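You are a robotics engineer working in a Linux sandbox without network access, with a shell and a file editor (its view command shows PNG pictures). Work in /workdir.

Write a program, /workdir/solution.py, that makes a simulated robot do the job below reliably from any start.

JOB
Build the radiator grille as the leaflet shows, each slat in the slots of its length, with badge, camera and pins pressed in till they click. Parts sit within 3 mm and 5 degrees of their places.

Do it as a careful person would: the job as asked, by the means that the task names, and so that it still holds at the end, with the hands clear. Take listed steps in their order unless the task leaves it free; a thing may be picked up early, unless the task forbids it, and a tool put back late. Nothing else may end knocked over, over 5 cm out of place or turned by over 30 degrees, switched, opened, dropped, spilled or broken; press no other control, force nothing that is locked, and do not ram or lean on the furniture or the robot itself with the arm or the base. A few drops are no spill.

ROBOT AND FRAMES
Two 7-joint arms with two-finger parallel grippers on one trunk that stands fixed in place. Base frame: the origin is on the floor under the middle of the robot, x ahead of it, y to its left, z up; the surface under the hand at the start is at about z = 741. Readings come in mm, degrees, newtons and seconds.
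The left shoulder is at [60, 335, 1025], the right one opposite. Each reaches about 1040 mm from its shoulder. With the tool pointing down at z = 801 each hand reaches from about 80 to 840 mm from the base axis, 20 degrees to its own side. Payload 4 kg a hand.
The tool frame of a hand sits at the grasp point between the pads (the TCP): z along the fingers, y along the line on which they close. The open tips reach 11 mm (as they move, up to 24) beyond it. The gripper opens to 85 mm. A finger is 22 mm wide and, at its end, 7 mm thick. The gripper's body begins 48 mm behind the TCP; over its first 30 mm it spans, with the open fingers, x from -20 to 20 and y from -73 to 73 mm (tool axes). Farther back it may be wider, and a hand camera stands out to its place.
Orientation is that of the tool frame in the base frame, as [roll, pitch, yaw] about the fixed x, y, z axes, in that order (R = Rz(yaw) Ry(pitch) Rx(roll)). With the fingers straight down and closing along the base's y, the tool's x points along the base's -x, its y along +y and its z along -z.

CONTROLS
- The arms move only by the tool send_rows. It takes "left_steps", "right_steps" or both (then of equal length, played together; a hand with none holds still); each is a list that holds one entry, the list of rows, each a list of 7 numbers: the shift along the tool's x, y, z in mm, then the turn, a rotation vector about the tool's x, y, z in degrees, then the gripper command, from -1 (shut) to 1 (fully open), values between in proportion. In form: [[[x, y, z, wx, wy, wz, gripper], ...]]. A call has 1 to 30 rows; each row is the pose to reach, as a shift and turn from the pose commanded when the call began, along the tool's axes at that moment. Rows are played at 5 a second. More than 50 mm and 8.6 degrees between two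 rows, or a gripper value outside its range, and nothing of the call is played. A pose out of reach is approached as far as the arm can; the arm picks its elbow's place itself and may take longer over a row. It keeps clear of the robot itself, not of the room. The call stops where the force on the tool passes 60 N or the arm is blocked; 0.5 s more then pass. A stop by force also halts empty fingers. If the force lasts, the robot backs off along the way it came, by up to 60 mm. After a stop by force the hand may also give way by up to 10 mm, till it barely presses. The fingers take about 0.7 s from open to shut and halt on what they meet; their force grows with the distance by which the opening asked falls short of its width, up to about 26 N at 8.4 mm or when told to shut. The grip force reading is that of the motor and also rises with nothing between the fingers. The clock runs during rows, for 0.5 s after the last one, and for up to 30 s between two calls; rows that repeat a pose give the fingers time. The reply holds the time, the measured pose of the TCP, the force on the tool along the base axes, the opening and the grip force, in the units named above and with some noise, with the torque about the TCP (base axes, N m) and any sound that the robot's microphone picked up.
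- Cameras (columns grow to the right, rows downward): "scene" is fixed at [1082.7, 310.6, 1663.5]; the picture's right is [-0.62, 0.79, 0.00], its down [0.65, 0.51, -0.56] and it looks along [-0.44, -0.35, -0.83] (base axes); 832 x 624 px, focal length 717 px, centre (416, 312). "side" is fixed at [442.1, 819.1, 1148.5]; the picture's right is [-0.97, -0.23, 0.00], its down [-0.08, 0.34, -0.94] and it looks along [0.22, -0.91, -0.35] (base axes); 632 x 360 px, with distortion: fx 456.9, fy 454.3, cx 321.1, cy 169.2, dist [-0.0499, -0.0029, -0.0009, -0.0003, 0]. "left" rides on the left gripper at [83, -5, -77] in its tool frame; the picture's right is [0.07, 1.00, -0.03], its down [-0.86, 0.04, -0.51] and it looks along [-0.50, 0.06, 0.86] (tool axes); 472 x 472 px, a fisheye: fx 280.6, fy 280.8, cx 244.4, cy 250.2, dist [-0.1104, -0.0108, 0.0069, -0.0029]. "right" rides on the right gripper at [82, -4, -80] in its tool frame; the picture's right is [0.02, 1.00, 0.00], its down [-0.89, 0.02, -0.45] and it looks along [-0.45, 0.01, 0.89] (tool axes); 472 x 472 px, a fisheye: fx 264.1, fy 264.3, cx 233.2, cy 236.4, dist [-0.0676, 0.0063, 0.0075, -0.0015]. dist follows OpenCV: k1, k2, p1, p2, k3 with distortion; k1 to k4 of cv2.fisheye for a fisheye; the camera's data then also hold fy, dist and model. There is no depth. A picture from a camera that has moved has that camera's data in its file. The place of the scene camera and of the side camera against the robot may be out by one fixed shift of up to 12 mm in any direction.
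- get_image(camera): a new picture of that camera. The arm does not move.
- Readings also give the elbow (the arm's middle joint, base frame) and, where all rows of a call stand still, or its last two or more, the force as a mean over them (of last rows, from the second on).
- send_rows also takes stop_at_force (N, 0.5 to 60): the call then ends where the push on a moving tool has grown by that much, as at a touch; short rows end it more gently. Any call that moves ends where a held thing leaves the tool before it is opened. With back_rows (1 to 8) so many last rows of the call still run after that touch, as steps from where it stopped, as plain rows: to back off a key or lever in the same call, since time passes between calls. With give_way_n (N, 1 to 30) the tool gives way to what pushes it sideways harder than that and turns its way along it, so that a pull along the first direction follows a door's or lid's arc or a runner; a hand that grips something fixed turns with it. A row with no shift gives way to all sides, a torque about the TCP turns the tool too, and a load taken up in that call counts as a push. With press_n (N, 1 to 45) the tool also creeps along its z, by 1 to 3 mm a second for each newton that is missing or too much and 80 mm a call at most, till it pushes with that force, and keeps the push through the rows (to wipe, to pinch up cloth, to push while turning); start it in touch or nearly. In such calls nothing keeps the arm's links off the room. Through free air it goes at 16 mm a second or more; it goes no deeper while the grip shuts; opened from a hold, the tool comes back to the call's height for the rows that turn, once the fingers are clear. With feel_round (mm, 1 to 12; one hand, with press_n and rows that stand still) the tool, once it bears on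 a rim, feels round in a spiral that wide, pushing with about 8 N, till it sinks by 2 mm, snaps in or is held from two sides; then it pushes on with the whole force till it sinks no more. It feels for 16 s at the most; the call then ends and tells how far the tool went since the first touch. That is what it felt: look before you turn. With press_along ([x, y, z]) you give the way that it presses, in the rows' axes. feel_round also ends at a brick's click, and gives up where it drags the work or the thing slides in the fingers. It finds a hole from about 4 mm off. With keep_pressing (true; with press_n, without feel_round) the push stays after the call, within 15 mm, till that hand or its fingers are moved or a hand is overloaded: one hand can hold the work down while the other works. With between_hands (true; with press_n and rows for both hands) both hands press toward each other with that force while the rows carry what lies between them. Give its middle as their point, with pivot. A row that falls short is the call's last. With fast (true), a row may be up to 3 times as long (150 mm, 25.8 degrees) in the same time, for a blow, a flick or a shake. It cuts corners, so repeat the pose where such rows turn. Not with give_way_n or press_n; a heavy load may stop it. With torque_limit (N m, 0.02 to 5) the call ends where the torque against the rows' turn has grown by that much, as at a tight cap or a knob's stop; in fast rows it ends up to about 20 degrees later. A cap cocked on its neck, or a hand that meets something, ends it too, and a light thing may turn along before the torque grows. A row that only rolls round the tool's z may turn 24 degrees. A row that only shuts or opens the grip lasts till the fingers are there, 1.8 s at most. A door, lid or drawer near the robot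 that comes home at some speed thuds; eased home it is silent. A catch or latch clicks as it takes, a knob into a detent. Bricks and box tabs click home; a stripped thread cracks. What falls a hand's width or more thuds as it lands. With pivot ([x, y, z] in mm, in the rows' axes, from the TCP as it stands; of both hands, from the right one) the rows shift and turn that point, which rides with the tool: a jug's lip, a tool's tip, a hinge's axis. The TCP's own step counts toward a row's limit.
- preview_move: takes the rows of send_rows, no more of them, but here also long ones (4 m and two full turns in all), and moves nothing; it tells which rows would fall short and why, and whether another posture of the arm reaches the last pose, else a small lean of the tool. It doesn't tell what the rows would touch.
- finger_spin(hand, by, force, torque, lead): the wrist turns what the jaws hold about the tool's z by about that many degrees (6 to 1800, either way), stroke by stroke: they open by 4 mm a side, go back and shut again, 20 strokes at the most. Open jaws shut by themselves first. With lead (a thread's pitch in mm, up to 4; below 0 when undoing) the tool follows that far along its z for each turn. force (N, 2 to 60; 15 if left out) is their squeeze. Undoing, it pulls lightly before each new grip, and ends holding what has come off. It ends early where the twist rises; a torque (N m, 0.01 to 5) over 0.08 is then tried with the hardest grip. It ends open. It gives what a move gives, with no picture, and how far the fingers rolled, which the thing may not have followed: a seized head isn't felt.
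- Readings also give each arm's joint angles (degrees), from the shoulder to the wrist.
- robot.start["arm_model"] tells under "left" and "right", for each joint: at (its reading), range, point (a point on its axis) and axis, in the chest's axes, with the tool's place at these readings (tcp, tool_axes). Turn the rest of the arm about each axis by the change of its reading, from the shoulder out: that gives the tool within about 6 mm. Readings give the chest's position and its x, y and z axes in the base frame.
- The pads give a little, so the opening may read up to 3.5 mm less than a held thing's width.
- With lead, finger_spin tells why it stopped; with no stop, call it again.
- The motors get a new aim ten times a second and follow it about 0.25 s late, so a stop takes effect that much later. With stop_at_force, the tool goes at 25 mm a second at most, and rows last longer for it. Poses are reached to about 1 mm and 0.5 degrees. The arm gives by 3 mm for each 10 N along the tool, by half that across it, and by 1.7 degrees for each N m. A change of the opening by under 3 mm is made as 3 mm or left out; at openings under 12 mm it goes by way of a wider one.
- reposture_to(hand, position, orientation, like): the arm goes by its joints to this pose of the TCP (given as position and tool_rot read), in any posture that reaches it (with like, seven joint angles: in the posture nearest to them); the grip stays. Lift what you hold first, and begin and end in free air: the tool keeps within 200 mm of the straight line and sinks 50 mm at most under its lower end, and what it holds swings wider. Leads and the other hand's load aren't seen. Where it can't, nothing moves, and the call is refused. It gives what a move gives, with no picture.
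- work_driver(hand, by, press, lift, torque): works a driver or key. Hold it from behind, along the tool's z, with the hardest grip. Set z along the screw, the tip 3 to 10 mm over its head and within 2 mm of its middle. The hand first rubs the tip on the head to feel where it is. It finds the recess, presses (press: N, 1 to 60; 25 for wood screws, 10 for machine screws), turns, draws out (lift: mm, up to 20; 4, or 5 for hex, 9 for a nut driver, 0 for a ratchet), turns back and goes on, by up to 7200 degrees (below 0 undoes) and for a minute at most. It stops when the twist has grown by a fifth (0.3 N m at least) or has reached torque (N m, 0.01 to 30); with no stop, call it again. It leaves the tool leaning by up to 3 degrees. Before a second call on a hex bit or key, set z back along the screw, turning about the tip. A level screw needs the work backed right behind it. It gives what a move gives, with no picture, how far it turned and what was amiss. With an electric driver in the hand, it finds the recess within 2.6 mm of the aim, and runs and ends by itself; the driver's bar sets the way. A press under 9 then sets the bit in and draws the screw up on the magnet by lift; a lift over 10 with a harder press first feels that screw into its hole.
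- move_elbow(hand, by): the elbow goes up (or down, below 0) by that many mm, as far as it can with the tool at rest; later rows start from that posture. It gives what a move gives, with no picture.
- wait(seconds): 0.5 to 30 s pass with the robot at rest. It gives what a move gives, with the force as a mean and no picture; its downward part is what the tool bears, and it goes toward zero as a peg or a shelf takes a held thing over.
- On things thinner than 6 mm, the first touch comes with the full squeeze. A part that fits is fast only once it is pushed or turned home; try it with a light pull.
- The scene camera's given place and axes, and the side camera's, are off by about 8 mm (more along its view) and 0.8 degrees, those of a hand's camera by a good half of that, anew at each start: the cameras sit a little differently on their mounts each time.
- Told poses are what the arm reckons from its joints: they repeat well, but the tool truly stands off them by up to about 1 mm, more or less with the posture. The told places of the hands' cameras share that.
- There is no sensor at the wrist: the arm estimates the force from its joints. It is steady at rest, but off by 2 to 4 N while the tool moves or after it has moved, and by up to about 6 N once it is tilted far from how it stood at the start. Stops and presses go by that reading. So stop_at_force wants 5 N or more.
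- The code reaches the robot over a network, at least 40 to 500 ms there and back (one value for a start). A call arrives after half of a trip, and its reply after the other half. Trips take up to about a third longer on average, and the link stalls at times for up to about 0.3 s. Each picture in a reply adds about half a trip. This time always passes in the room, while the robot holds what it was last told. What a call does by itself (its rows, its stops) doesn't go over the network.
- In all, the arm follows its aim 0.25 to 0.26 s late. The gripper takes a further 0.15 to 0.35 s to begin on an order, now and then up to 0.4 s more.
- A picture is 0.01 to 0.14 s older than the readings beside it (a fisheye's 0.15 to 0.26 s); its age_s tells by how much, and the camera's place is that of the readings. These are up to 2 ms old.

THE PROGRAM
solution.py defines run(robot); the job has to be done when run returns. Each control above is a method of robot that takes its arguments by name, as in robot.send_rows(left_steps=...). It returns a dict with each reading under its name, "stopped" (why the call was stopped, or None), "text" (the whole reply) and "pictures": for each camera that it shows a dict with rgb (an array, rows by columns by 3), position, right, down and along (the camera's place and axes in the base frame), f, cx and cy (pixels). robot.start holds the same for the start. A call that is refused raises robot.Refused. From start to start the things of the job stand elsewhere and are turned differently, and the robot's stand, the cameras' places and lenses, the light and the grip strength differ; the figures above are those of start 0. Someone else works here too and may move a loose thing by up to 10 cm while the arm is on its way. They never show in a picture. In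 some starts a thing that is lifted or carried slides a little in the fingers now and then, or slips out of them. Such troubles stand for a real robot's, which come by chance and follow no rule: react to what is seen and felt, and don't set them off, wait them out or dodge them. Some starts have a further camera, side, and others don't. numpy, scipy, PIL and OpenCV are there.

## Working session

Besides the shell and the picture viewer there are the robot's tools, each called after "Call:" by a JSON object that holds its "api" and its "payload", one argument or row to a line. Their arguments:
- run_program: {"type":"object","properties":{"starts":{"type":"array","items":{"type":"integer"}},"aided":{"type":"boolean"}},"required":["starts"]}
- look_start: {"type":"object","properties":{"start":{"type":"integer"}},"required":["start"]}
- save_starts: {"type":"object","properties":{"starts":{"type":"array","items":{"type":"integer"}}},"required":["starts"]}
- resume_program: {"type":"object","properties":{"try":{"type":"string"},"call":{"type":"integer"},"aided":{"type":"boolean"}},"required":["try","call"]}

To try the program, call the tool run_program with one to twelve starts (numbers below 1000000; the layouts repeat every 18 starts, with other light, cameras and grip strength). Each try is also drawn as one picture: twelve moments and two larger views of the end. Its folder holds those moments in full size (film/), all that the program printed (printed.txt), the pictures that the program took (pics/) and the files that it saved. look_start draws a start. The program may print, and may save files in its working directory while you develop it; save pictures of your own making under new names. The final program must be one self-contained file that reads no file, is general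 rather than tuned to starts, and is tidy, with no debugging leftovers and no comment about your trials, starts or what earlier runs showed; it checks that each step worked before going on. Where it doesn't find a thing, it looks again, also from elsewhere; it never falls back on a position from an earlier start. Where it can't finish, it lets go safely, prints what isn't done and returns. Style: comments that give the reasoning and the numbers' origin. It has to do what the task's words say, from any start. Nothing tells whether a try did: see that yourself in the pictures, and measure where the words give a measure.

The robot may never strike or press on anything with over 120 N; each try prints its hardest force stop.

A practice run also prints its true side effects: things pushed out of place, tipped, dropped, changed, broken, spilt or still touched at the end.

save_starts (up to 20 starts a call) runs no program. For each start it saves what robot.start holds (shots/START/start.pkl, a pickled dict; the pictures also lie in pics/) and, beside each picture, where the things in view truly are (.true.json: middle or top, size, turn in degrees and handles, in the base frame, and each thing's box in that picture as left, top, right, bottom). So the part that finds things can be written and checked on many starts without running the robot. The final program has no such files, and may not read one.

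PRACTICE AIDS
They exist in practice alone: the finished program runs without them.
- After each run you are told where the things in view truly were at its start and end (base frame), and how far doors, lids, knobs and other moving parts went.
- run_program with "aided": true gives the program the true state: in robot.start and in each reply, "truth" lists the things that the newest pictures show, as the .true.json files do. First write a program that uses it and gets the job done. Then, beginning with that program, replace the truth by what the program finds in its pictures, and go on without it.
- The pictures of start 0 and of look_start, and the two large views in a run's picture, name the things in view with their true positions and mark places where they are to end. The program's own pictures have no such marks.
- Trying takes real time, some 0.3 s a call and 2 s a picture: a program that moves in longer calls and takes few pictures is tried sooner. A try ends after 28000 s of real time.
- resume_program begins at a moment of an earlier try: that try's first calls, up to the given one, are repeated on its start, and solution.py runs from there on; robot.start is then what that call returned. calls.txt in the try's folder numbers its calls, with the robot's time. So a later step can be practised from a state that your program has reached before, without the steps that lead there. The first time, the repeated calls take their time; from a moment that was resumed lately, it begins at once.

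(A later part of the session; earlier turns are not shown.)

View /workdir/v/scenes0.png

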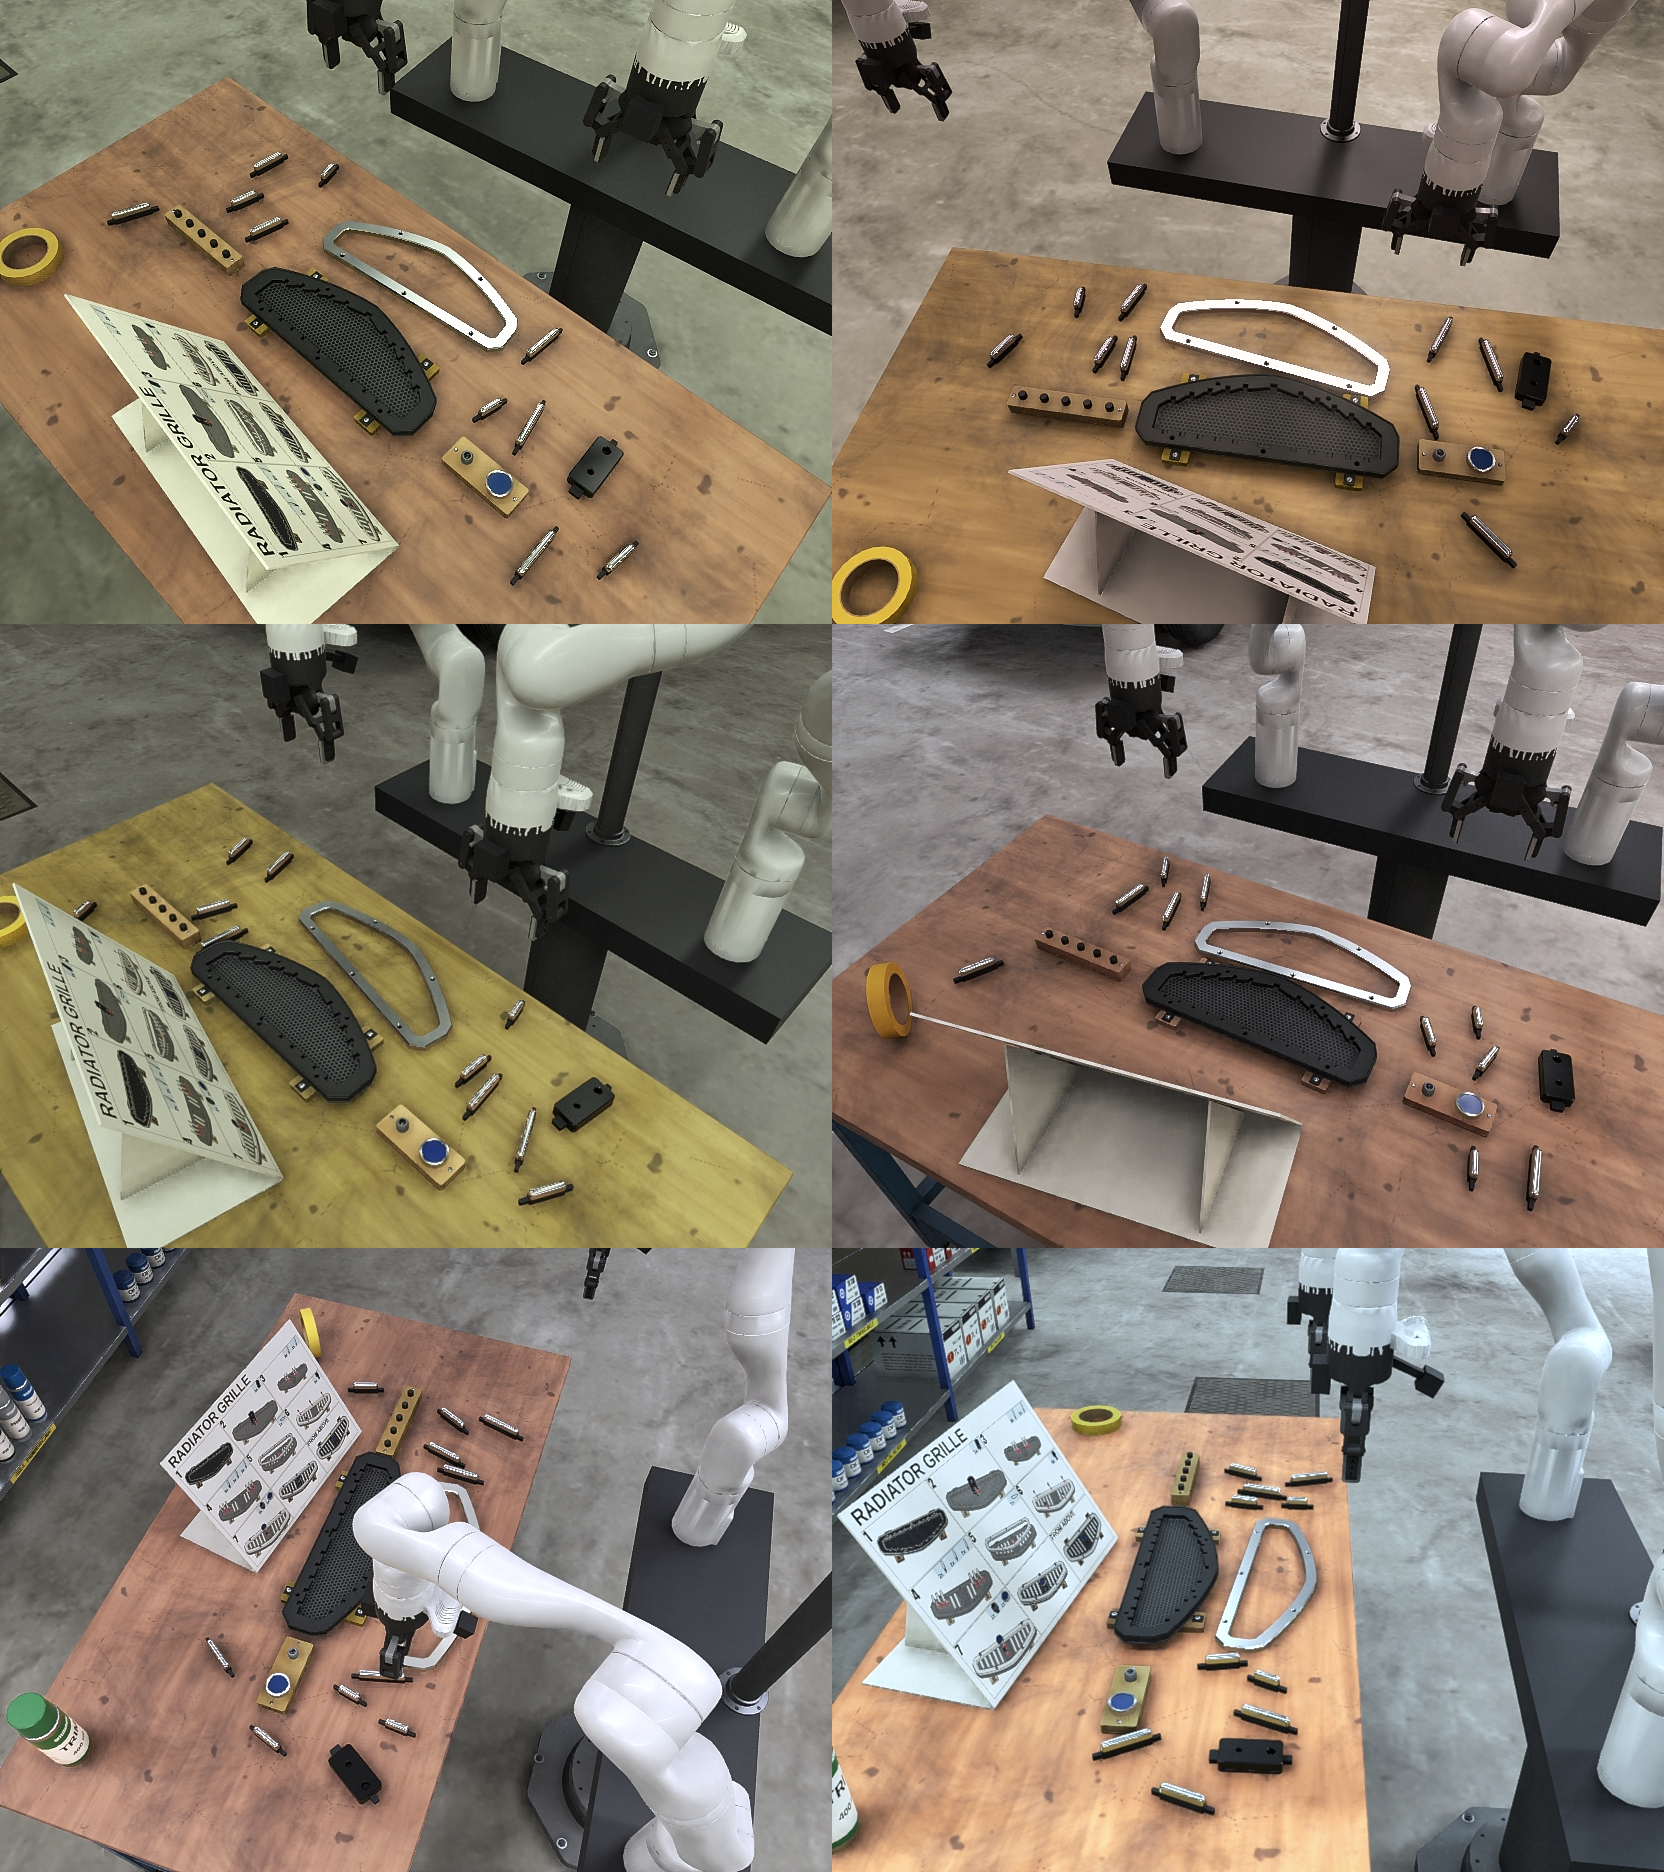

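View /workdir/v/scenes1.png

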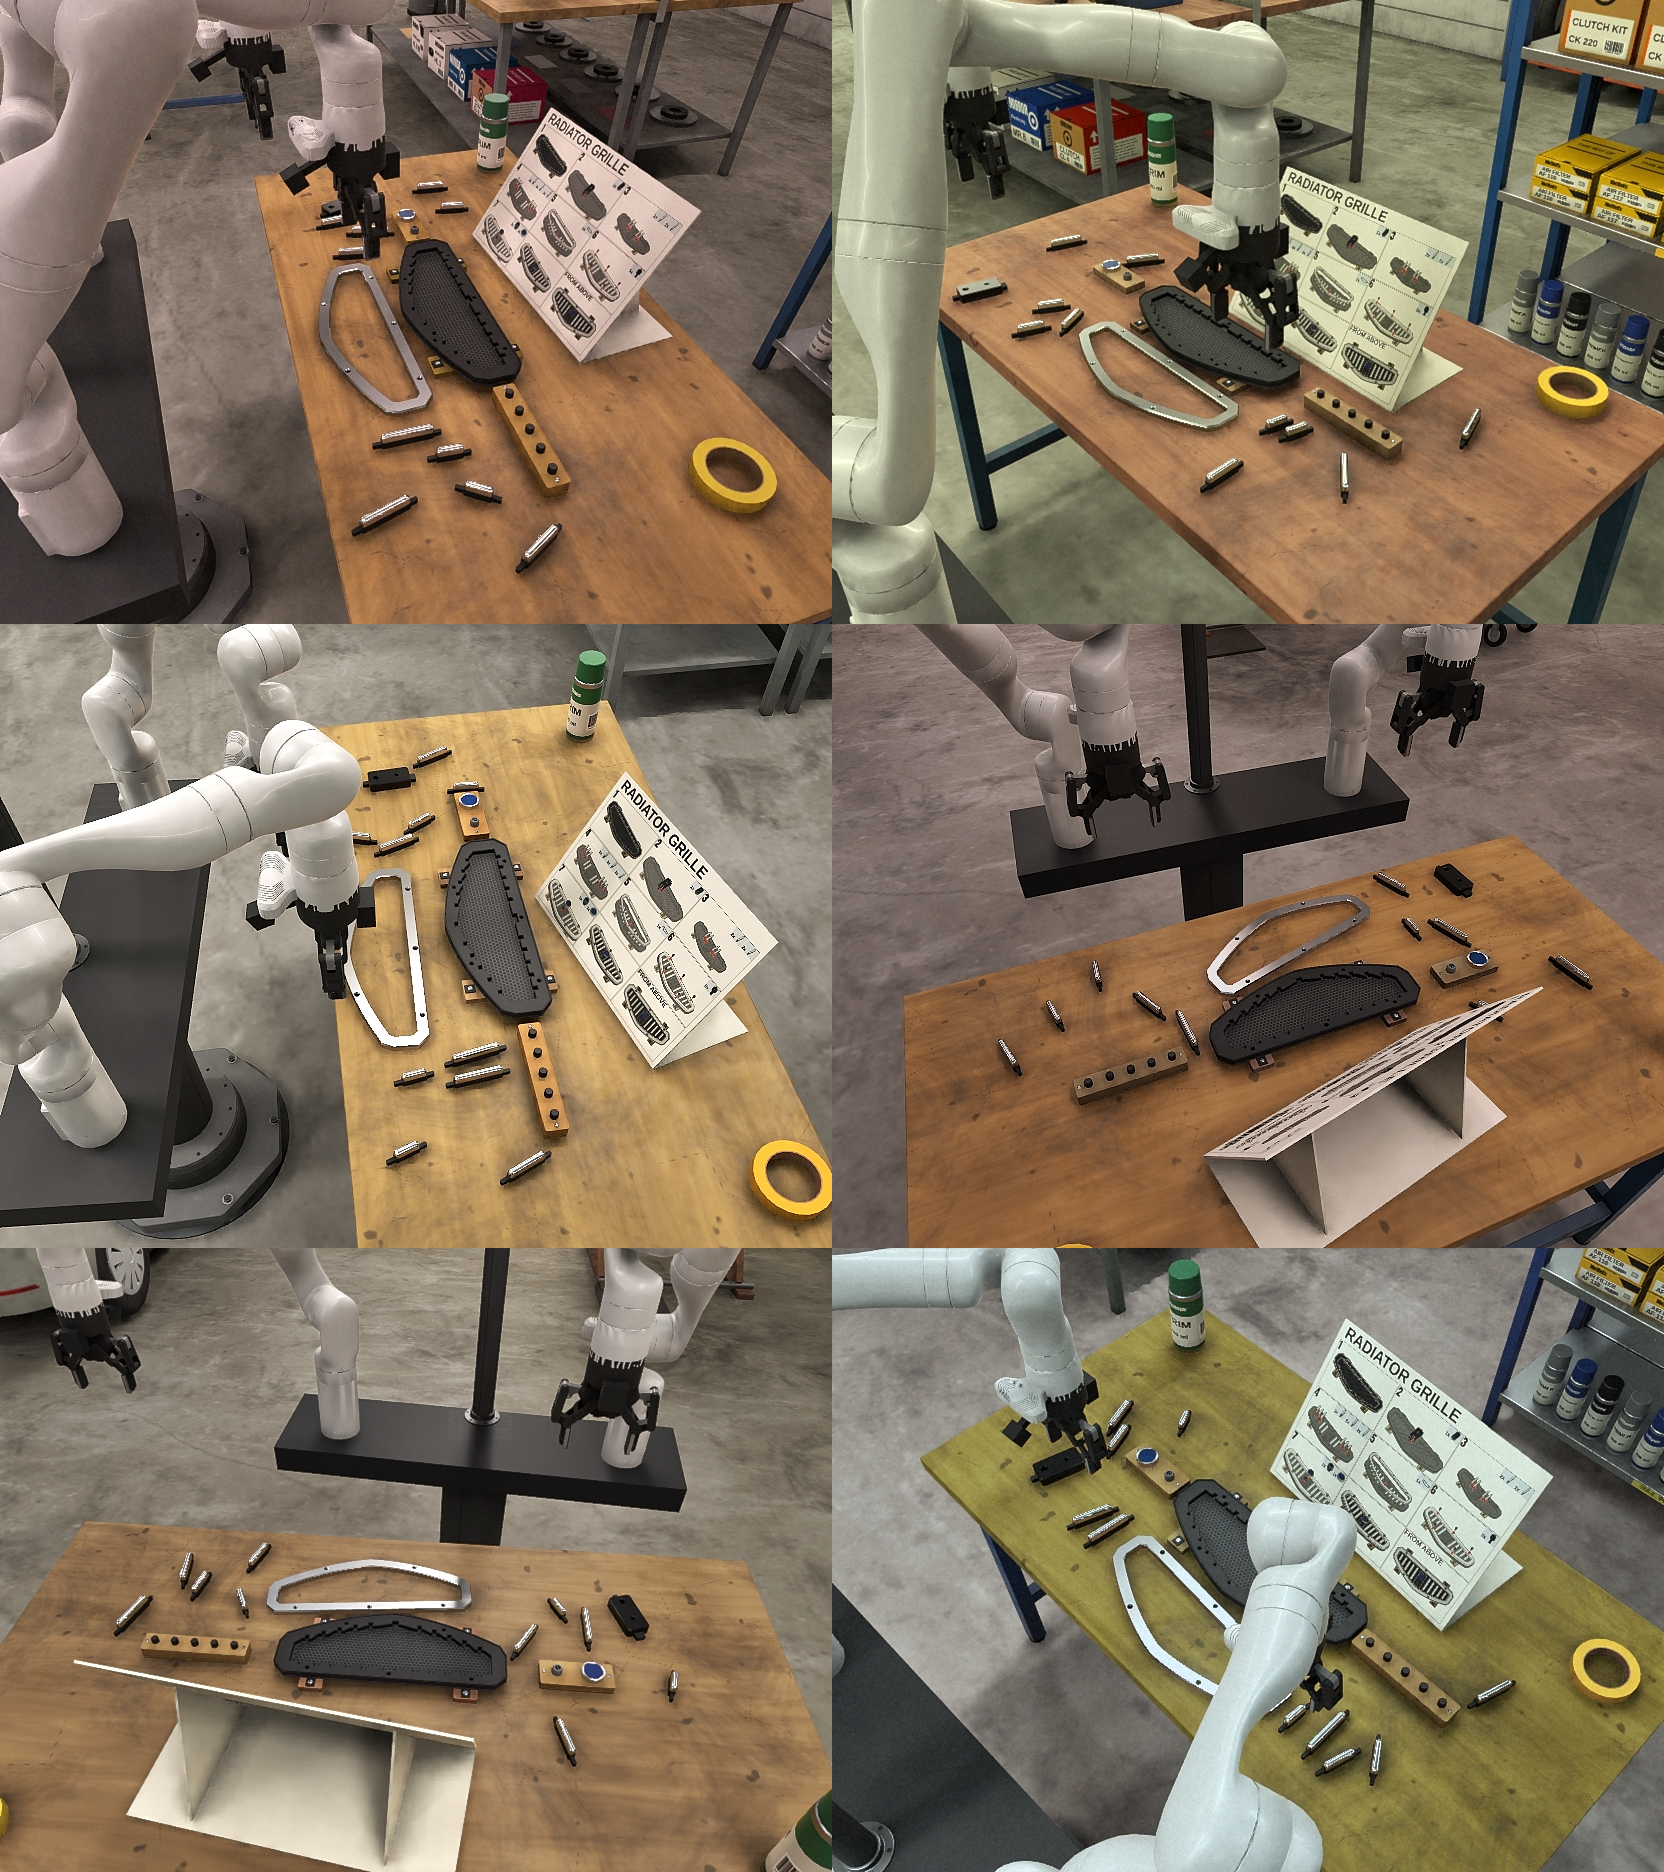

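View /workdir/v/scenes2.png

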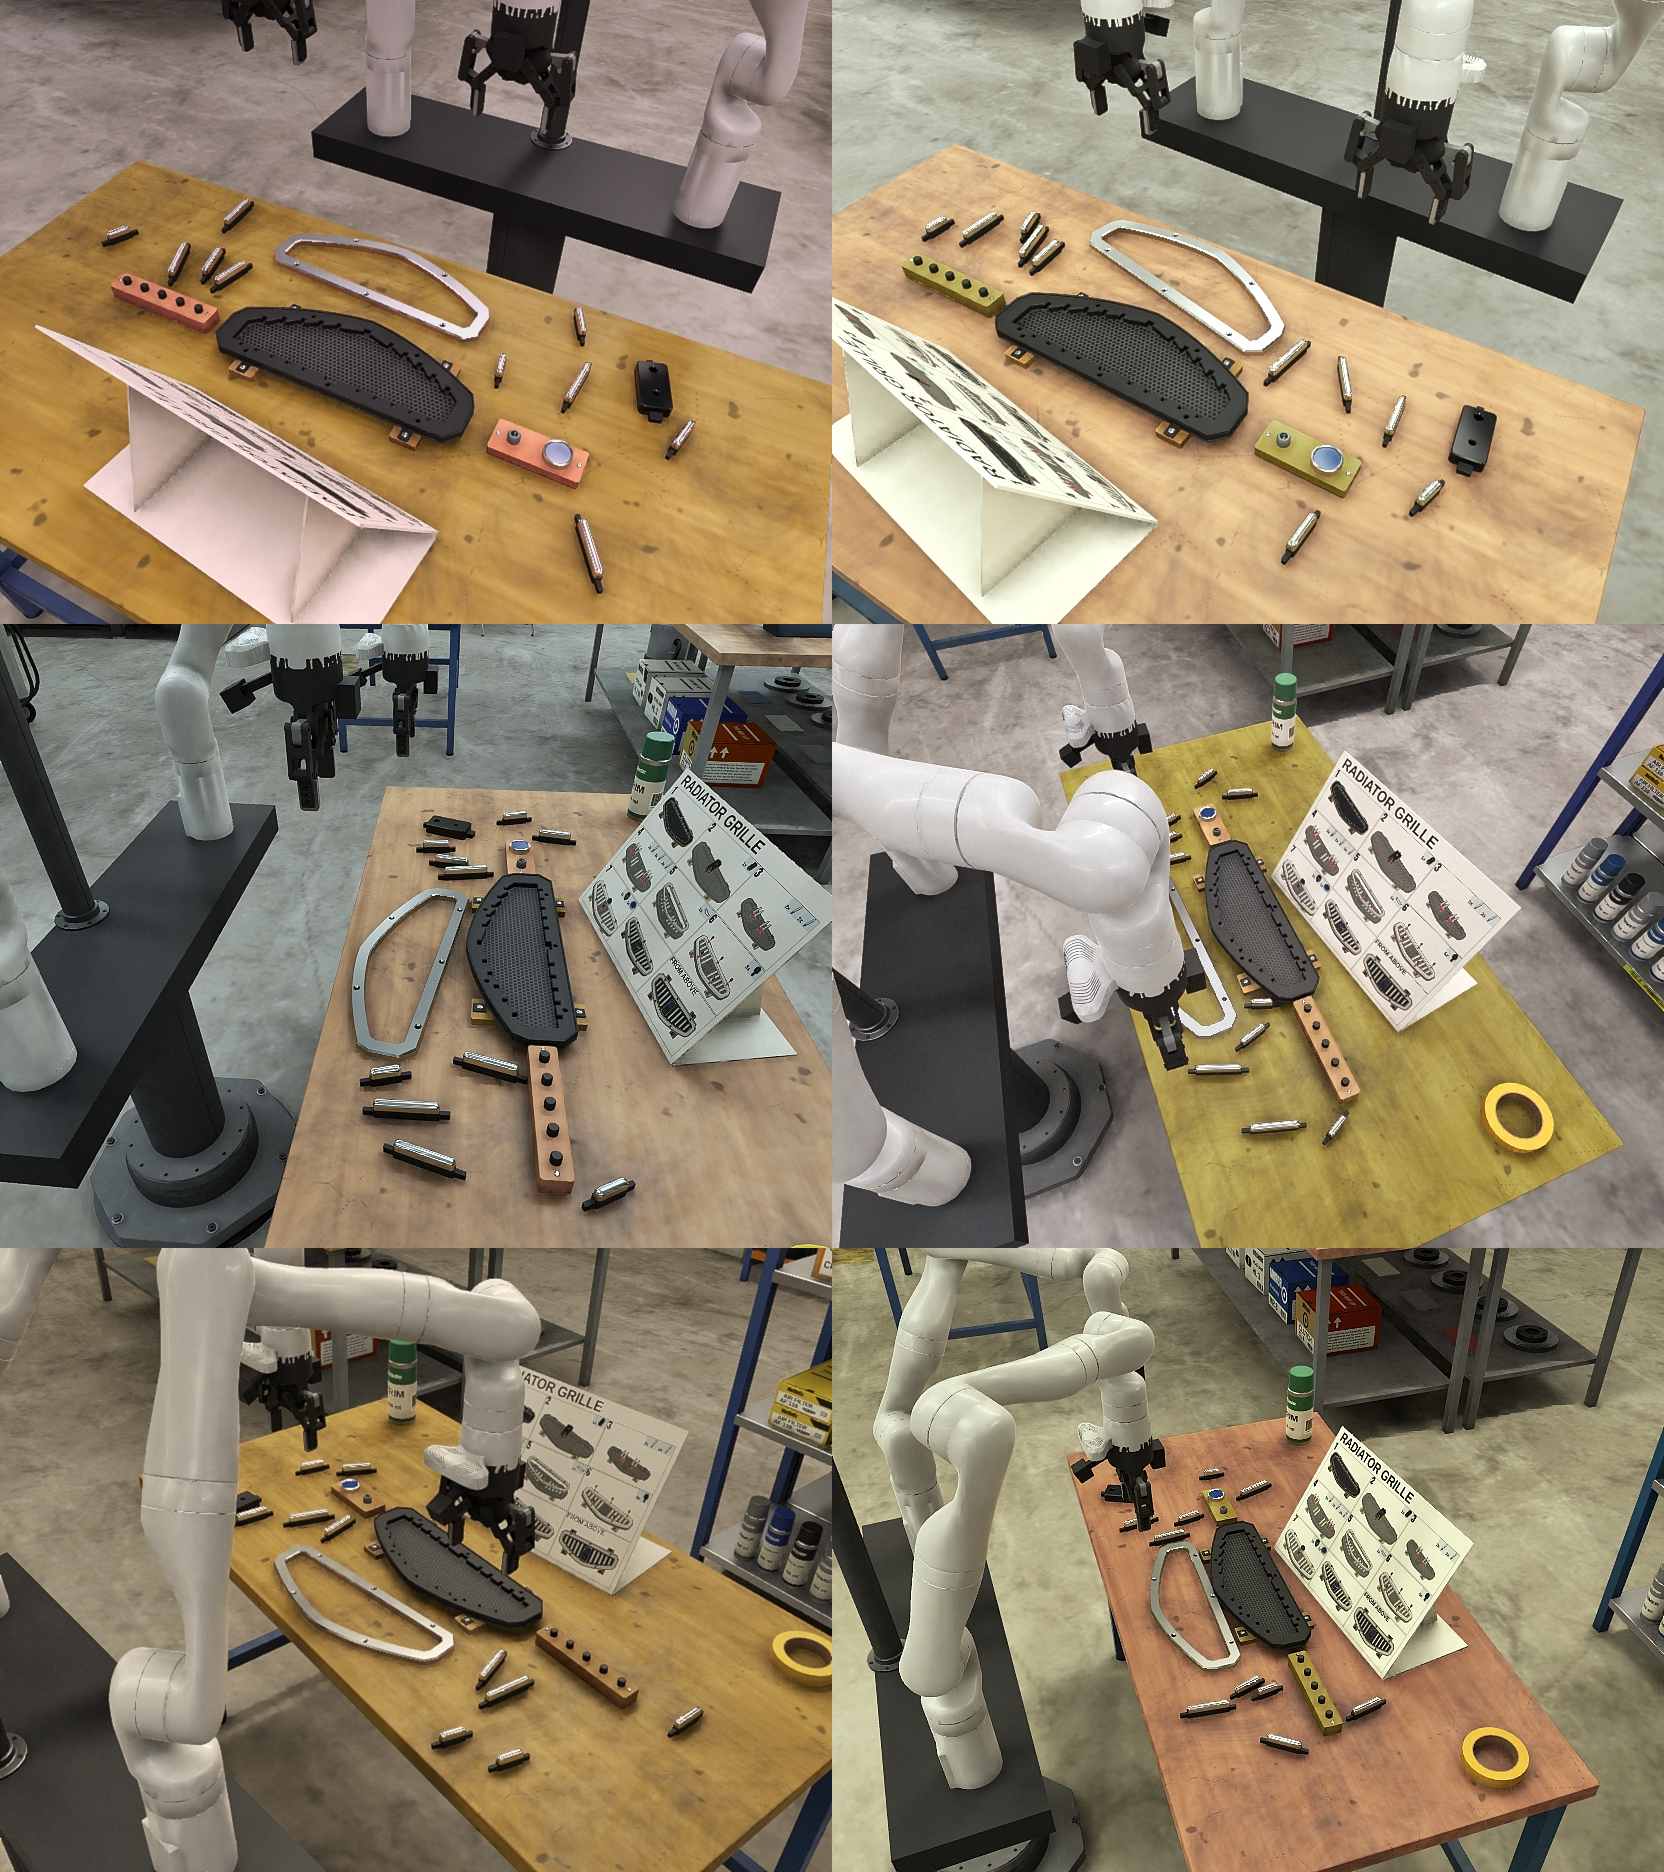

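```bash
cd /workdir; mkdir -p dev; cat > dev/base.py <<'E'
import math, time
import numpy as np, cv2
from scipy.spatial.transform import Rotation as Rot

def Rz(a):
    a=math.radians(a); c,s=math.cos(a),math.sin(a)
    return np.array([[c,-s,0],[s,c,0],[0,0,1.]])
def Ry(a): return Rot.from_euler('y',a,degrees=True).as_matrix()
def Rx(a): return Rot.from_euler('x',a,degrees=True).as_matrix()
DOWN=np.diag([-1.,1,-1])
class Cam:
    def __init__(s,d):
        s.p=np.array(d['position'],float)
        R=np.array([d['right'],d['down'],d['along']],float).T
        u,_,vt=np.linalg.svd(R); s.R=u@vt
        s.fx=d['f']; s.fy=d.get('fy',d['f']); s.cx=d['cx']; s.cy=d['cy']
        s.model=d.get('model'); s.k=np.array(d.get('dist',[0,0,0,0,0]),float)
        s.rgb=d.get('rgb')
    def project(s,P):
        P=np.asarray(P,float); q=(P-s.p)@s.R
        x,y,z=q[...,0],q[...,1],q[...,2]
        if s.model=='fisheye':
            r=np.hypot(x,y)+1e-12; t=np.arctan2(r,z); t2=t*t
            td=t*(1+t2*(s.k[0]+t2*(s.k[1]+t2*(s.k[2]+t2*s.k[3]))))
            u,v=x*td/r,y*td/r
        else:
            u,v=x/z,y/z
            r2=u*u+v*v; g=1+r2*(s.k[0]+r2*(s.k[1]+r2*s.k[4]))
            u,v=u*g+2*s.k[2]*u*v+s.k[3]*(r2+2*u*u), v*g+s.k[2]*(r2+2*v*v)+2*s.k[3]*u*v
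        return np.stack([s.fx*u+s.cx,s.fy*v+s.cy],-1)
    def ray(s,uv):
        uv=np.asarray(uv,float)
        u=(uv[...,0]-s.cx)/s.fx; v=(uv[...,1]-s.cy)/s.fy
        if s.model=='fisheye':
            td=np.hypot(u,v)+1e-12; t=td.copy()
            for _ in range(12):
                t2=t*t
                f=t*(1+t2*(s.k[0]+t2*(s.k[1]+t2*(s.k[2]+t2*s.k[3]))))-td
                g=1+t2*(3*s.k[0]+t2*(5*s.k[1]+t2*(7*s.k[2]+t2*9*s.k[3])))
                t=t-f/g
            d=np.stack([u/td*np.sin(t),v/td*np.sin(t),np.cos(t)],-1)
        else:
            d=np.stack([u,v,np.ones_like(u)],-1); d/=np.linalg.norm(d,axis=-1,keepdims=True)
        return d@s.R.T
    def at_z(s,uv,z):
        d=s.ray(uv); return s.p+d*((z-s.p[2])/d[...,2])[...,None]

class Arm:
    def __init__(s,robot,name):
        s.robot=robot; s.name=name; s.r=robot.start; s.sync(); s.g=s.r[name+'_finger_gap']/42.5-1
    def sync(s):
        s.p=np.array(s.r[s.name+'_position'],float)
        s.R=Rot.from_euler('xyz',s.r[s.name+'_tool_rot'],degrees=True).as_matrix()
    def rows(s,p,R,g,step=40,turn=8,n=None):
        d=s.R.T@(np.asarray(p,float)-s.p); w=Rot.from_matrix(s.R.T@R).as_rotvec(degrees=True)
        n=n or max(1,math.ceil(np.linalg.norm(d)/step),math.ceil(np.linalg.norm(w)/turn))
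        return [[*map(float,d*i/n),*map(float,w*i/n),float(g)] for i in range(1,n+1)]
    def go(s,p=None,R=None,gap=None,hold=1,step=40,**kw):
        p=s.p if p is None else np.asarray(p,float); R=s.R if R is None else R
        if gap is not None: s.g=float(np.clip(gap/42.5-1,-1,1))
        rows=s.rows(p,R,s.g,step)
        rows+= [rows[-1]]*hold
        s.r=s.robot.send_rows(**{s.name+'_steps':[rows]},**kw)
        s.p,s.R=p,R
        if s.r['stopped']: s.sync()
        return s.r
E
cat > /tmp/c.py <<'E'
import sys; sys.path.insert(0,'dev')
from base import *
import pickle
st=pickle.load(open('shots/0/start.pkl','rb'))
c=Cam(st['pictures']['scene'])
for uv in [(398,545),(112,415),(245,295),(430,410),(200,240),(226,76),(830,488),(28,255)]:
    print(uv,c.at_z(uv,745).round())
s=Cam(st['pictures']['side'])
def tri(a,b):
    A=np.zeros((3,3));B=np.zeros(3)
    for cam,uv in ((c,a),(s,b)):
        d=cam.ray(uv);M=np.eye(3)-np.outer(d,d);A+=M;B+=M@cam.p
    return np.linalg.solve(A,B).round()
print(tri((398,545),(172,215)),tri((65,295),(229,56)))
E
python /tmp/c.py
```

```text
(398, 545) [887. 128. 745.]
(112, 415) [ 995. -304.  745.]
(245, 295) [ 733. -307.  745.]
(430, 410) [712.  45. 745.]
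(200, 240) [ 700. -447.  745.]
(226, 76) [ 378. -725.  745.]
(830, 488) [475. 532. 745.]
(28, 255) [ 896. -644.  745.]
[892. 133. 771.] [ 954. -290. 1013.]
```

```bash
cd /workdir; cat dev/base.py > solution.py; cat >> solution.py <<'E'
import pickle
def run(robot):
    L=Arm(robot,'left'); Rr=Arm(robot,'right')
    log=[]
    def snap(a,tag):
        r=robot.get_image(camera=a.name)
        log.append((tag,a.name,dict(a.r,pictures=None),r))
        print(tag,a.r[a.name+'_position'],a.r[a.name+'_tool_rot'],a.r[a.name+'_joint angles'],a.r['stopped'])
        return r
    r=L.go([450,300,1000]); print(r['text']); print(r.keys(), r['pictures'].keys())
    T=Ry(-35)@DOWN
    Rr.go([650,-60,1020],T); r=snap(Rr,'leaf_far'); print(r['text'], r.keys())
    for y in (30,-70,-170):
        dx=(y+70)*0.2
        Rr.go([840+dx,y,1030],T); snap(Rr,'leaf_top')
    for y in (-150,-50,50):
        dx=(y+50)*0.2
        Rr.go([790+dx,y,940],T); snap(Rr,'leaf_mid')
    for y in (50,-50,-150):
        dx=(y+50)*0.2
        Rr.go([770+dx,y,880],T); snap(Rr,'leaf_low')
    Rr.go([680,-130,900],DOWN); snap(Rr,'base')
    for y in (-240,-130,-20):
        Rr.go([700,y,810],DOWN); snap(Rr,'base')
    for y in (-20,-120,-220):
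        Rr.go([520,y,810],DOWN); snap(Rr,'sur')
    Rr.go([610,-390,810],DOWN); snap(Rr,'slat')
    Rr.go([592,-390,800],Rz(70)@DOWN); snap(Rr,'slat')
    Rr.go([680,-450,810],DOWN); snap(Rr,'pins')
    L.go([640,267,800],DOWN); snap(L,'bar')
    L.go([632,267,800],Rz(-80)@DOWN); snap(L,'bar')
    L.go([737,150,810],DOWN); snap(L,'badge')
    pickle.dump(log,open('log.pkl','wb'))
E
```

```text
(no output)
```

Call:
{"api": "run_program", "payload": {
  "starts": [0],
  "aided": true
}}

```text
start 0: the program ran to its end; ended at 65 s after 47 calls; force stops 0; side effects: none; picture: runs/002_start0/film.png
truly, at the start (base frame, mm): longest slat middle [782.0, 264.0, 753.0], turned -96.0 degrees; longest slat middle [634.0, 164.0, 753.0], turned -84.0 degrees; long slat middle [706.0, -600.0, 753.0], turned -119.0 degrees; long slat middle [508.0, 107.0, 753.0], turned -101.0 degrees; medium slat middle [592.0, -390.0, 753.0], turned 70.0 degrees; medium slat middle [475.0, -497.0, 753.0], turned 77.0 degrees; short slat middle [568.0, -466.0, 753.0], turned 70.0 degrees; short slat middle [723.0, 351.0, 753.0], turned 75.0 degrees; shortest slat middle [646.0, 104.0, 753.0], turned 70.0 degrees; shortest slat middle [429.0, -393.0, 753.0], turned 97.0 degrees; centre bar middle [632.0, 267.0, 751.0], turned -94.0 degrees; grille surround middle [501.0, -119.0, 747.0], turned -90.0 degrees; ring badge middle [737.0, 178.0, 756.0], turned -96.0 degrees; front camera middle [731.0, 123.0, 758.0], turned -96.0 degrees; push pin middle [680.0, -391.0, 761.0], turned -96.0 degrees; push pin middle [677.0, -423.0, 761.0], turned -96.0 degrees
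truly, at the end (base frame, mm): longest slat middle [782.0, 264.0, 753.0], turned -96.0 degrees; longest slat middle [634.0, 164.0, 753.0], turned -84.0 degrees; long slat middle [706.0, -600.0, 753.0], turned -119.0 degrees; long slat middle [508.0, 107.0, 753.0], turned -101.0 degrees; medium slat middle [592.0, -390.0, 753.0], turned 70.0 degrees; medium slat middle [475.0, -497.0, 753.0], turned 77.0 degrees; short slat middle [568.0, -466.0, 753.0], turned 70.0 degrees; short slat middle [723.0, 351.0, 753.0], turned 75.0 degrees; shortest slat middle [646.0, 104.0, 753.0], turned 70.0 degrees; shortest slat middle [429.0, -393.0, 753.0], turned 97.0 degrees; centre bar middle [632.0, 267.0, 751.0], turned -94.0 degrees; grille surround middle [501.0, -119.0, 747.0], turned -90.0 degrees; ring badge middle [737.0, 178.0, 756.0], turned -96.0 degrees; front camera middle [731.0, 123.0, 758.0], turned -96.0 degrees; push pin middle [680.0, -391.0, 761.0], turned -96.0 degrees; push pin middle [677.0, -423.0, 761.0], turned -96.0 degrees
ight_elbow', "left joints allow a turn about the tool's z of", 'chest position', 'chest axes', 'truth', 'pictures']) dict_keys([])
leaf_far [649.8, -60.1, 1020.3] [179.9, 34.9, 179.7] [6.2, 36.6, -46.8, 82.3, 61.6, 56.4, 109.0] None
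taken dict_keys(['stopped', 'text', 'taken', 'truth', 'pictures'])
leaf_top [833.2, 18.2, 1027.8] [179.9, 35.3, 179.9] [29.9, 69.7, -43.9, 1.9, 61.2, 78.3, 149.7] None
leaf_top [813.5, -82.7, 1028.4] [179.9, 35.3, 179.8] [8.7, 54.1, -45.5, 45.5, 59.3, 63.8, 134.9] None
leaf_top [793.6, -182.2, 1027.6] [179.9, 35.3, 179.8] [-5.6, 47.1, -47.4, 62.0, 56.7, 55.6, 135.9] None
leaf_mid [743.3, -161.2, 937.5] [179.9, 35.3, 179.8] [-4.0, 45.8, -41.5, 81.4, 66.6, 42.8, 116.0] None
leaf_mid [763.4, -61.5, 938.0] [180.0, 35.2, 179.9] [9.0, 52.1, -39.9, 66.9, 65.2, 51.1, 116.1] None
leaf_mid [783.4, 38.4, 938.0] [180.0, 35.2, 179.9] [21.7, 61.5, -40.1, 44.7, 64.7, 61.1, 121.2] None
leaf_low [764.1, 37.8, 878.4] [179.9, 35.3, 179.8] [21.3, 61.8, -36.4, 55.4, 68.0, 53.6, 111.1] None
leaf_low [744.2, -61.5, 877.5] [179.9, 35.2, 179.9] [9.9, 53.6, -36.1, 75.2, 72.0, 44.5, 105.0] None
leaf_low [724.0, -161.4, 877.4] [179.9, 35.2, 179.9] [-0.9, 47.0, -34.4, 89.2, 75.1, 34.8, 103.3] None
base [654.1, -142.1, 897.4] [179.9, 0.3, -180.0] [-1.3, 58.6, -51.8, 55.9, 42.8, 81.3, 140.2] None
base [674.8, -252.0, 806.7] [179.8, 0.3, 179.9] [-12.6, 63.9, -49.2, 63.1, 46.0, 70.7, 147.0] None
base [674.4, -141.4, 806.9] [179.9, 0.3, -180.0] [-0.6, 66.4, -49.2, 56.0, 46.3, 73.9, 139.8] None
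base [673.5, -31.8, 807.2] [180.0, 0.2, -180.0] [13.3, 70.9, -47.3, 40.9, 45.0, 79.8, 137.4] None
sur [494.8, -31.2, 807.1] [179.9, 0.3, 179.9] [8.2, 54.9, -49.0, 86.8, 45.9, 59.6, 110.9] None
sur [494.2, -131.8, 806.7] [179.8, 0.3, -180.0] [-5.0, 50.7, -49.9, 97.8, 46.9, 54.2, 116.4] None
sur [494.3, -231.4, 805.6] [179.8, 0.3, -180.0] [-19.3, 48.9, -51.7, 104.3, 48.8, 51.7, 124.5] None
slat [584.6, -401.4, 805.6] [179.8, 0.3, 179.9] [-35.3, 56.5, -51.8, 86.3, 48.2, 61.1, 152.0] None
slat [572.0, -401.3, 799.1] [-179.9, 0.1, -137.9] [-40.4, 95.5, -111.2, 89.1, 96.4, 110.8, 175.6] None
pins [621.0, -495.5, 809.6] [179.8, 0.4, 151.9] [-45.7, 85.0, -97.1, 72.6, 87.5, 97.8, 124.6] None
bar [640.2, 266.3, 799.7] [180.0, 0.1, 180.0] [-7.1, 54.1, -26.5, 73.6, 25.3, 58.0, 156.7] None
bar [636.0, 267.6, 800.0] [-179.9, 0.1, 133.7] [-22.8, 89.3, -102.7, 73.8, 92.8, 102.3, 175.5] None
badge [783.0, 228.4, 809.4] [-179.7, 0.2, -147.9] [6.8, 83.8, -93.0, 5.0, 92.4, 96.1, 136.2] None
```

```bash
cd /workdir; ls runs/* runs/002_start0/pics | head -70; head -c 2500 runs/002_start0/printed.txt; head -20 runs/002_start0/calls.txt | cut -c1-300; cat > dev/mont.py <<'E'
import sys
from PIL import Image, ImageDraw
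def mont(files,out,cols=3,scale=1.0,crop=None):
    ims=[Image.open(f).convert('RGB') if isinstance(f,str) else Image.fromarray(f) for f in files]
    if crop: ims=[i.crop(crop) for i in ims]
    ims=[i.resize((int(i.width*scale),int(i.height*scale)),Image.LANCZOS) for i in ims]
    w=max(i.width for i in ims);h=max(i.height for i in ims)
    W=Image.new('RGB',(w*min(cols,len(ims)),h*((len(ims)+cols-1)//cols)))
    for k,i in enumerate(ims):
        if isinstance(files[k],str): ImageDraw.Draw(i).text((2,2),files[k].split('/')[-1],fill=(255,255,0))
        W.paste(i,((k%cols)*w,(k//cols)*h))
    W.save(out)
if __name__=='__main__':
    mont(sys.argv[4:],sys.argv[1],int(sys.argv[2]),float(sys.argv[3]))
E
```

```text
runs/002_start0:
calls.txt
film
film.png
log.pkl
pics
printed.txt
solution.py

runs/002_start0/pics:
000_left.json
000_left.png
000_right.json
000_right.png
000_scene.json
000_scene.png
000_side.json
000_side.png
003_right.json
003_right.png
006_right.json
006_right.png
008_right.json
008_right.png
010_right.json
010_right.png
013_right.json
013_right.png
015_right.json
015_right.png
018_right.json
018_right.png
020_right.json
020_right.png
022_right.json
022_right.png
025_right.json
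025_right.png
027_right.json
027_right.png
030_right.json
030_right.png
032_right.json
032_right.png
035_right.json
035_right.png
037_right.json
037_right.png
040_right.json
040_right.png
042_right.json
042_right.png
044_right.json
044_right.png
047_right.json
047_right.png
050_right.json
050_right.png
052_left.json
052_left.png
055_left.json
055_left.png
057_left.json
057_left.png
time_s: 1.9
left_position: [450.3, 300.0, 999.9]
left_tool_rot: [180.0, 0.0, 180.0]
left_force: [-0.6, -2.2, 3.9]
left_wrist_torque: [0.29, -0.01, -0.04]
left_finger_gap: 85.0
left_gripper_force: 0.0
left_joint angles: [-22.8, 17.5, -35.3, 98.1, 10.8, 67.8, 164.7]
left_elbow: [171.0, 384.1, 1427.0]
right_position: [484.8, -244.7, 1068.0]
right_tool_rot: [180.0, 0.0, -179.9]
right_force: [0.1, 0.2, -0.1]
right_wrist_torque: [-0.08, 0.02, 0.0]
right_finger_gap: 85.0
right_gripper_force: 0.2
right_joint angles: [-28.6, 30.0, -66.5, 80.7, 27.3, 86.7, 143.7]
right_elbow: [236.0, -436.1, 1391.9]
left joints allow a turn about the tool's z of: [70.0, -360.0]
chest position: [0.1, 0.1, 1024.9]
chest axes: [[1.0, 0.0001, 0.0], [-0.0001, 1.0, 0.0], [0.0, 0.0, 1.0]]
dict_keys(['stopped', 'text', 'time_s', 'left_position', 'left_tool_rot', 'left_force', 'left_wrist_torque', 'left_finger_gap', 'left_gripper_force', 'left_joint angles', 'left_elbow', 'right_position', 'right_tool_rot', 'right_force', 'right_wrist_torque', 'right_finger_gap', 'right_gripper_force', 'right_joint angles', 'right_elbow', "left joints allow a turn about the tool's z of", 'chest position', 'chest axes', 'truth', 'pictures']) dict_keys([])
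leaf_far [649.8, -60.1, 1020.3] [179.9, 34.9, 179.7] [6.2, 36.6, -46.8, 82.3, 61.6, 56.4, 109.0] None
taken dict_keys(['stopped', 'text', 'taken', 'truth', 'pictures'])
leaf_top [833.2, 18.2, 1027.8] [179.9, 35.3, 179.9] [29.9, 69.7, -43.9, 1.9, 61.2, 78.3, 149.7] None
leaf_top [813.5, -82.7, 1028.4] [179.9, 35.3, 179.8] [8.7, 54.1, -45.5, 45.5, 59.3, 63.8, 134.9] None
leaf_top [793.6, -182.2, 1027.6] [179.9, 35.3, 179.8] [-5.6, 47.1, -47.4, 62.0, 56.7, 55.6, 135.9] None
leaf_mid [743.3, -161.2, 937.5] [179.9, 35.3, 179.8] [-4.0, 45.8, -41.5, 81.4, 66.6, 42.8, 116.0] None
leaf_mid [763.4, -61.5, 938.0] [180.0, 35.2, 179.9] [9.0, 52.1, -39.9, 66.9, 65.2, 51.1, 116.1] None
leaf_mid [783.4, 38.4, 938.0] [180.0, 35.2, 179.9] [21.7, 61.5, -40.1, 44.7, 64.7, 61.1, 121.2] None
leaf_low [764.1, 37.8, 878.4] [179.9, 35.3, 179.8] [21.3, 61.8, -36.4, 55.4, 68.0, 53.6, 111.1] None
leaf_low [744.2, -61.5, 877.5] [179.9, 35.2, 179.9] [9.9, 53.6, -36.1, 75.2, 72.0, 44.5, 105.0] None
leaf_low [724.0, -161.4, 877.4] [179.9, 35.2, 179.9] [-0.9, 47.0, -34.4, 89.2, 75.1, 34.8, 103.3] None
base [654.1, -142.1, 897.4] [179.9, 0.3, -180.0] [-1.3, 58.6, -51.8, 55.9, 42.8, 81.3, 140.2] None
base [674.8, -252.0, 806.7] [179.8, 0.3, 179.9] [-12.6, 63.9, -49.2, 63.1, 46.0, 70.7, 147.0]1 1.9 s send_rows
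2 4.4 s send_rows
3 4.7 s get_image
4 7.9 s send_rows
5 8.3 s get_image
6 10.6 s send_rows
7 10.9 s get_image
8 12.9 s send_rows
9 13.2 s get_image
10 15.1 s send_rows
11 15.4 s get_image
12 17.3 s send_rows
13 17.6 s get_image
14 19.6 s send_rows
15 20.0 s get_image
16 21.6 s send_rows
17 22.0 s get_image
18 24.0 s send_rows
19 24.3 s get_image
20 26.3 s send_rows
```

```bash
cd /workdir; cat > /tmp/d.py <<'E'
import sys; sys.path.insert(0,'dev')
from mont import mont
from PIL import Image
import numpy as np
fs=[np.array(Image.open(f'runs/002_start0/pics/{n:03d}_right.png').convert('RGB').rotate(180)) for n in (6,8,10,18,15,13,20,22,25)]
mont(fs,'v/leaf.png',3,1.3)
E
python /tmp/d.py
```

```text
(no output)
```

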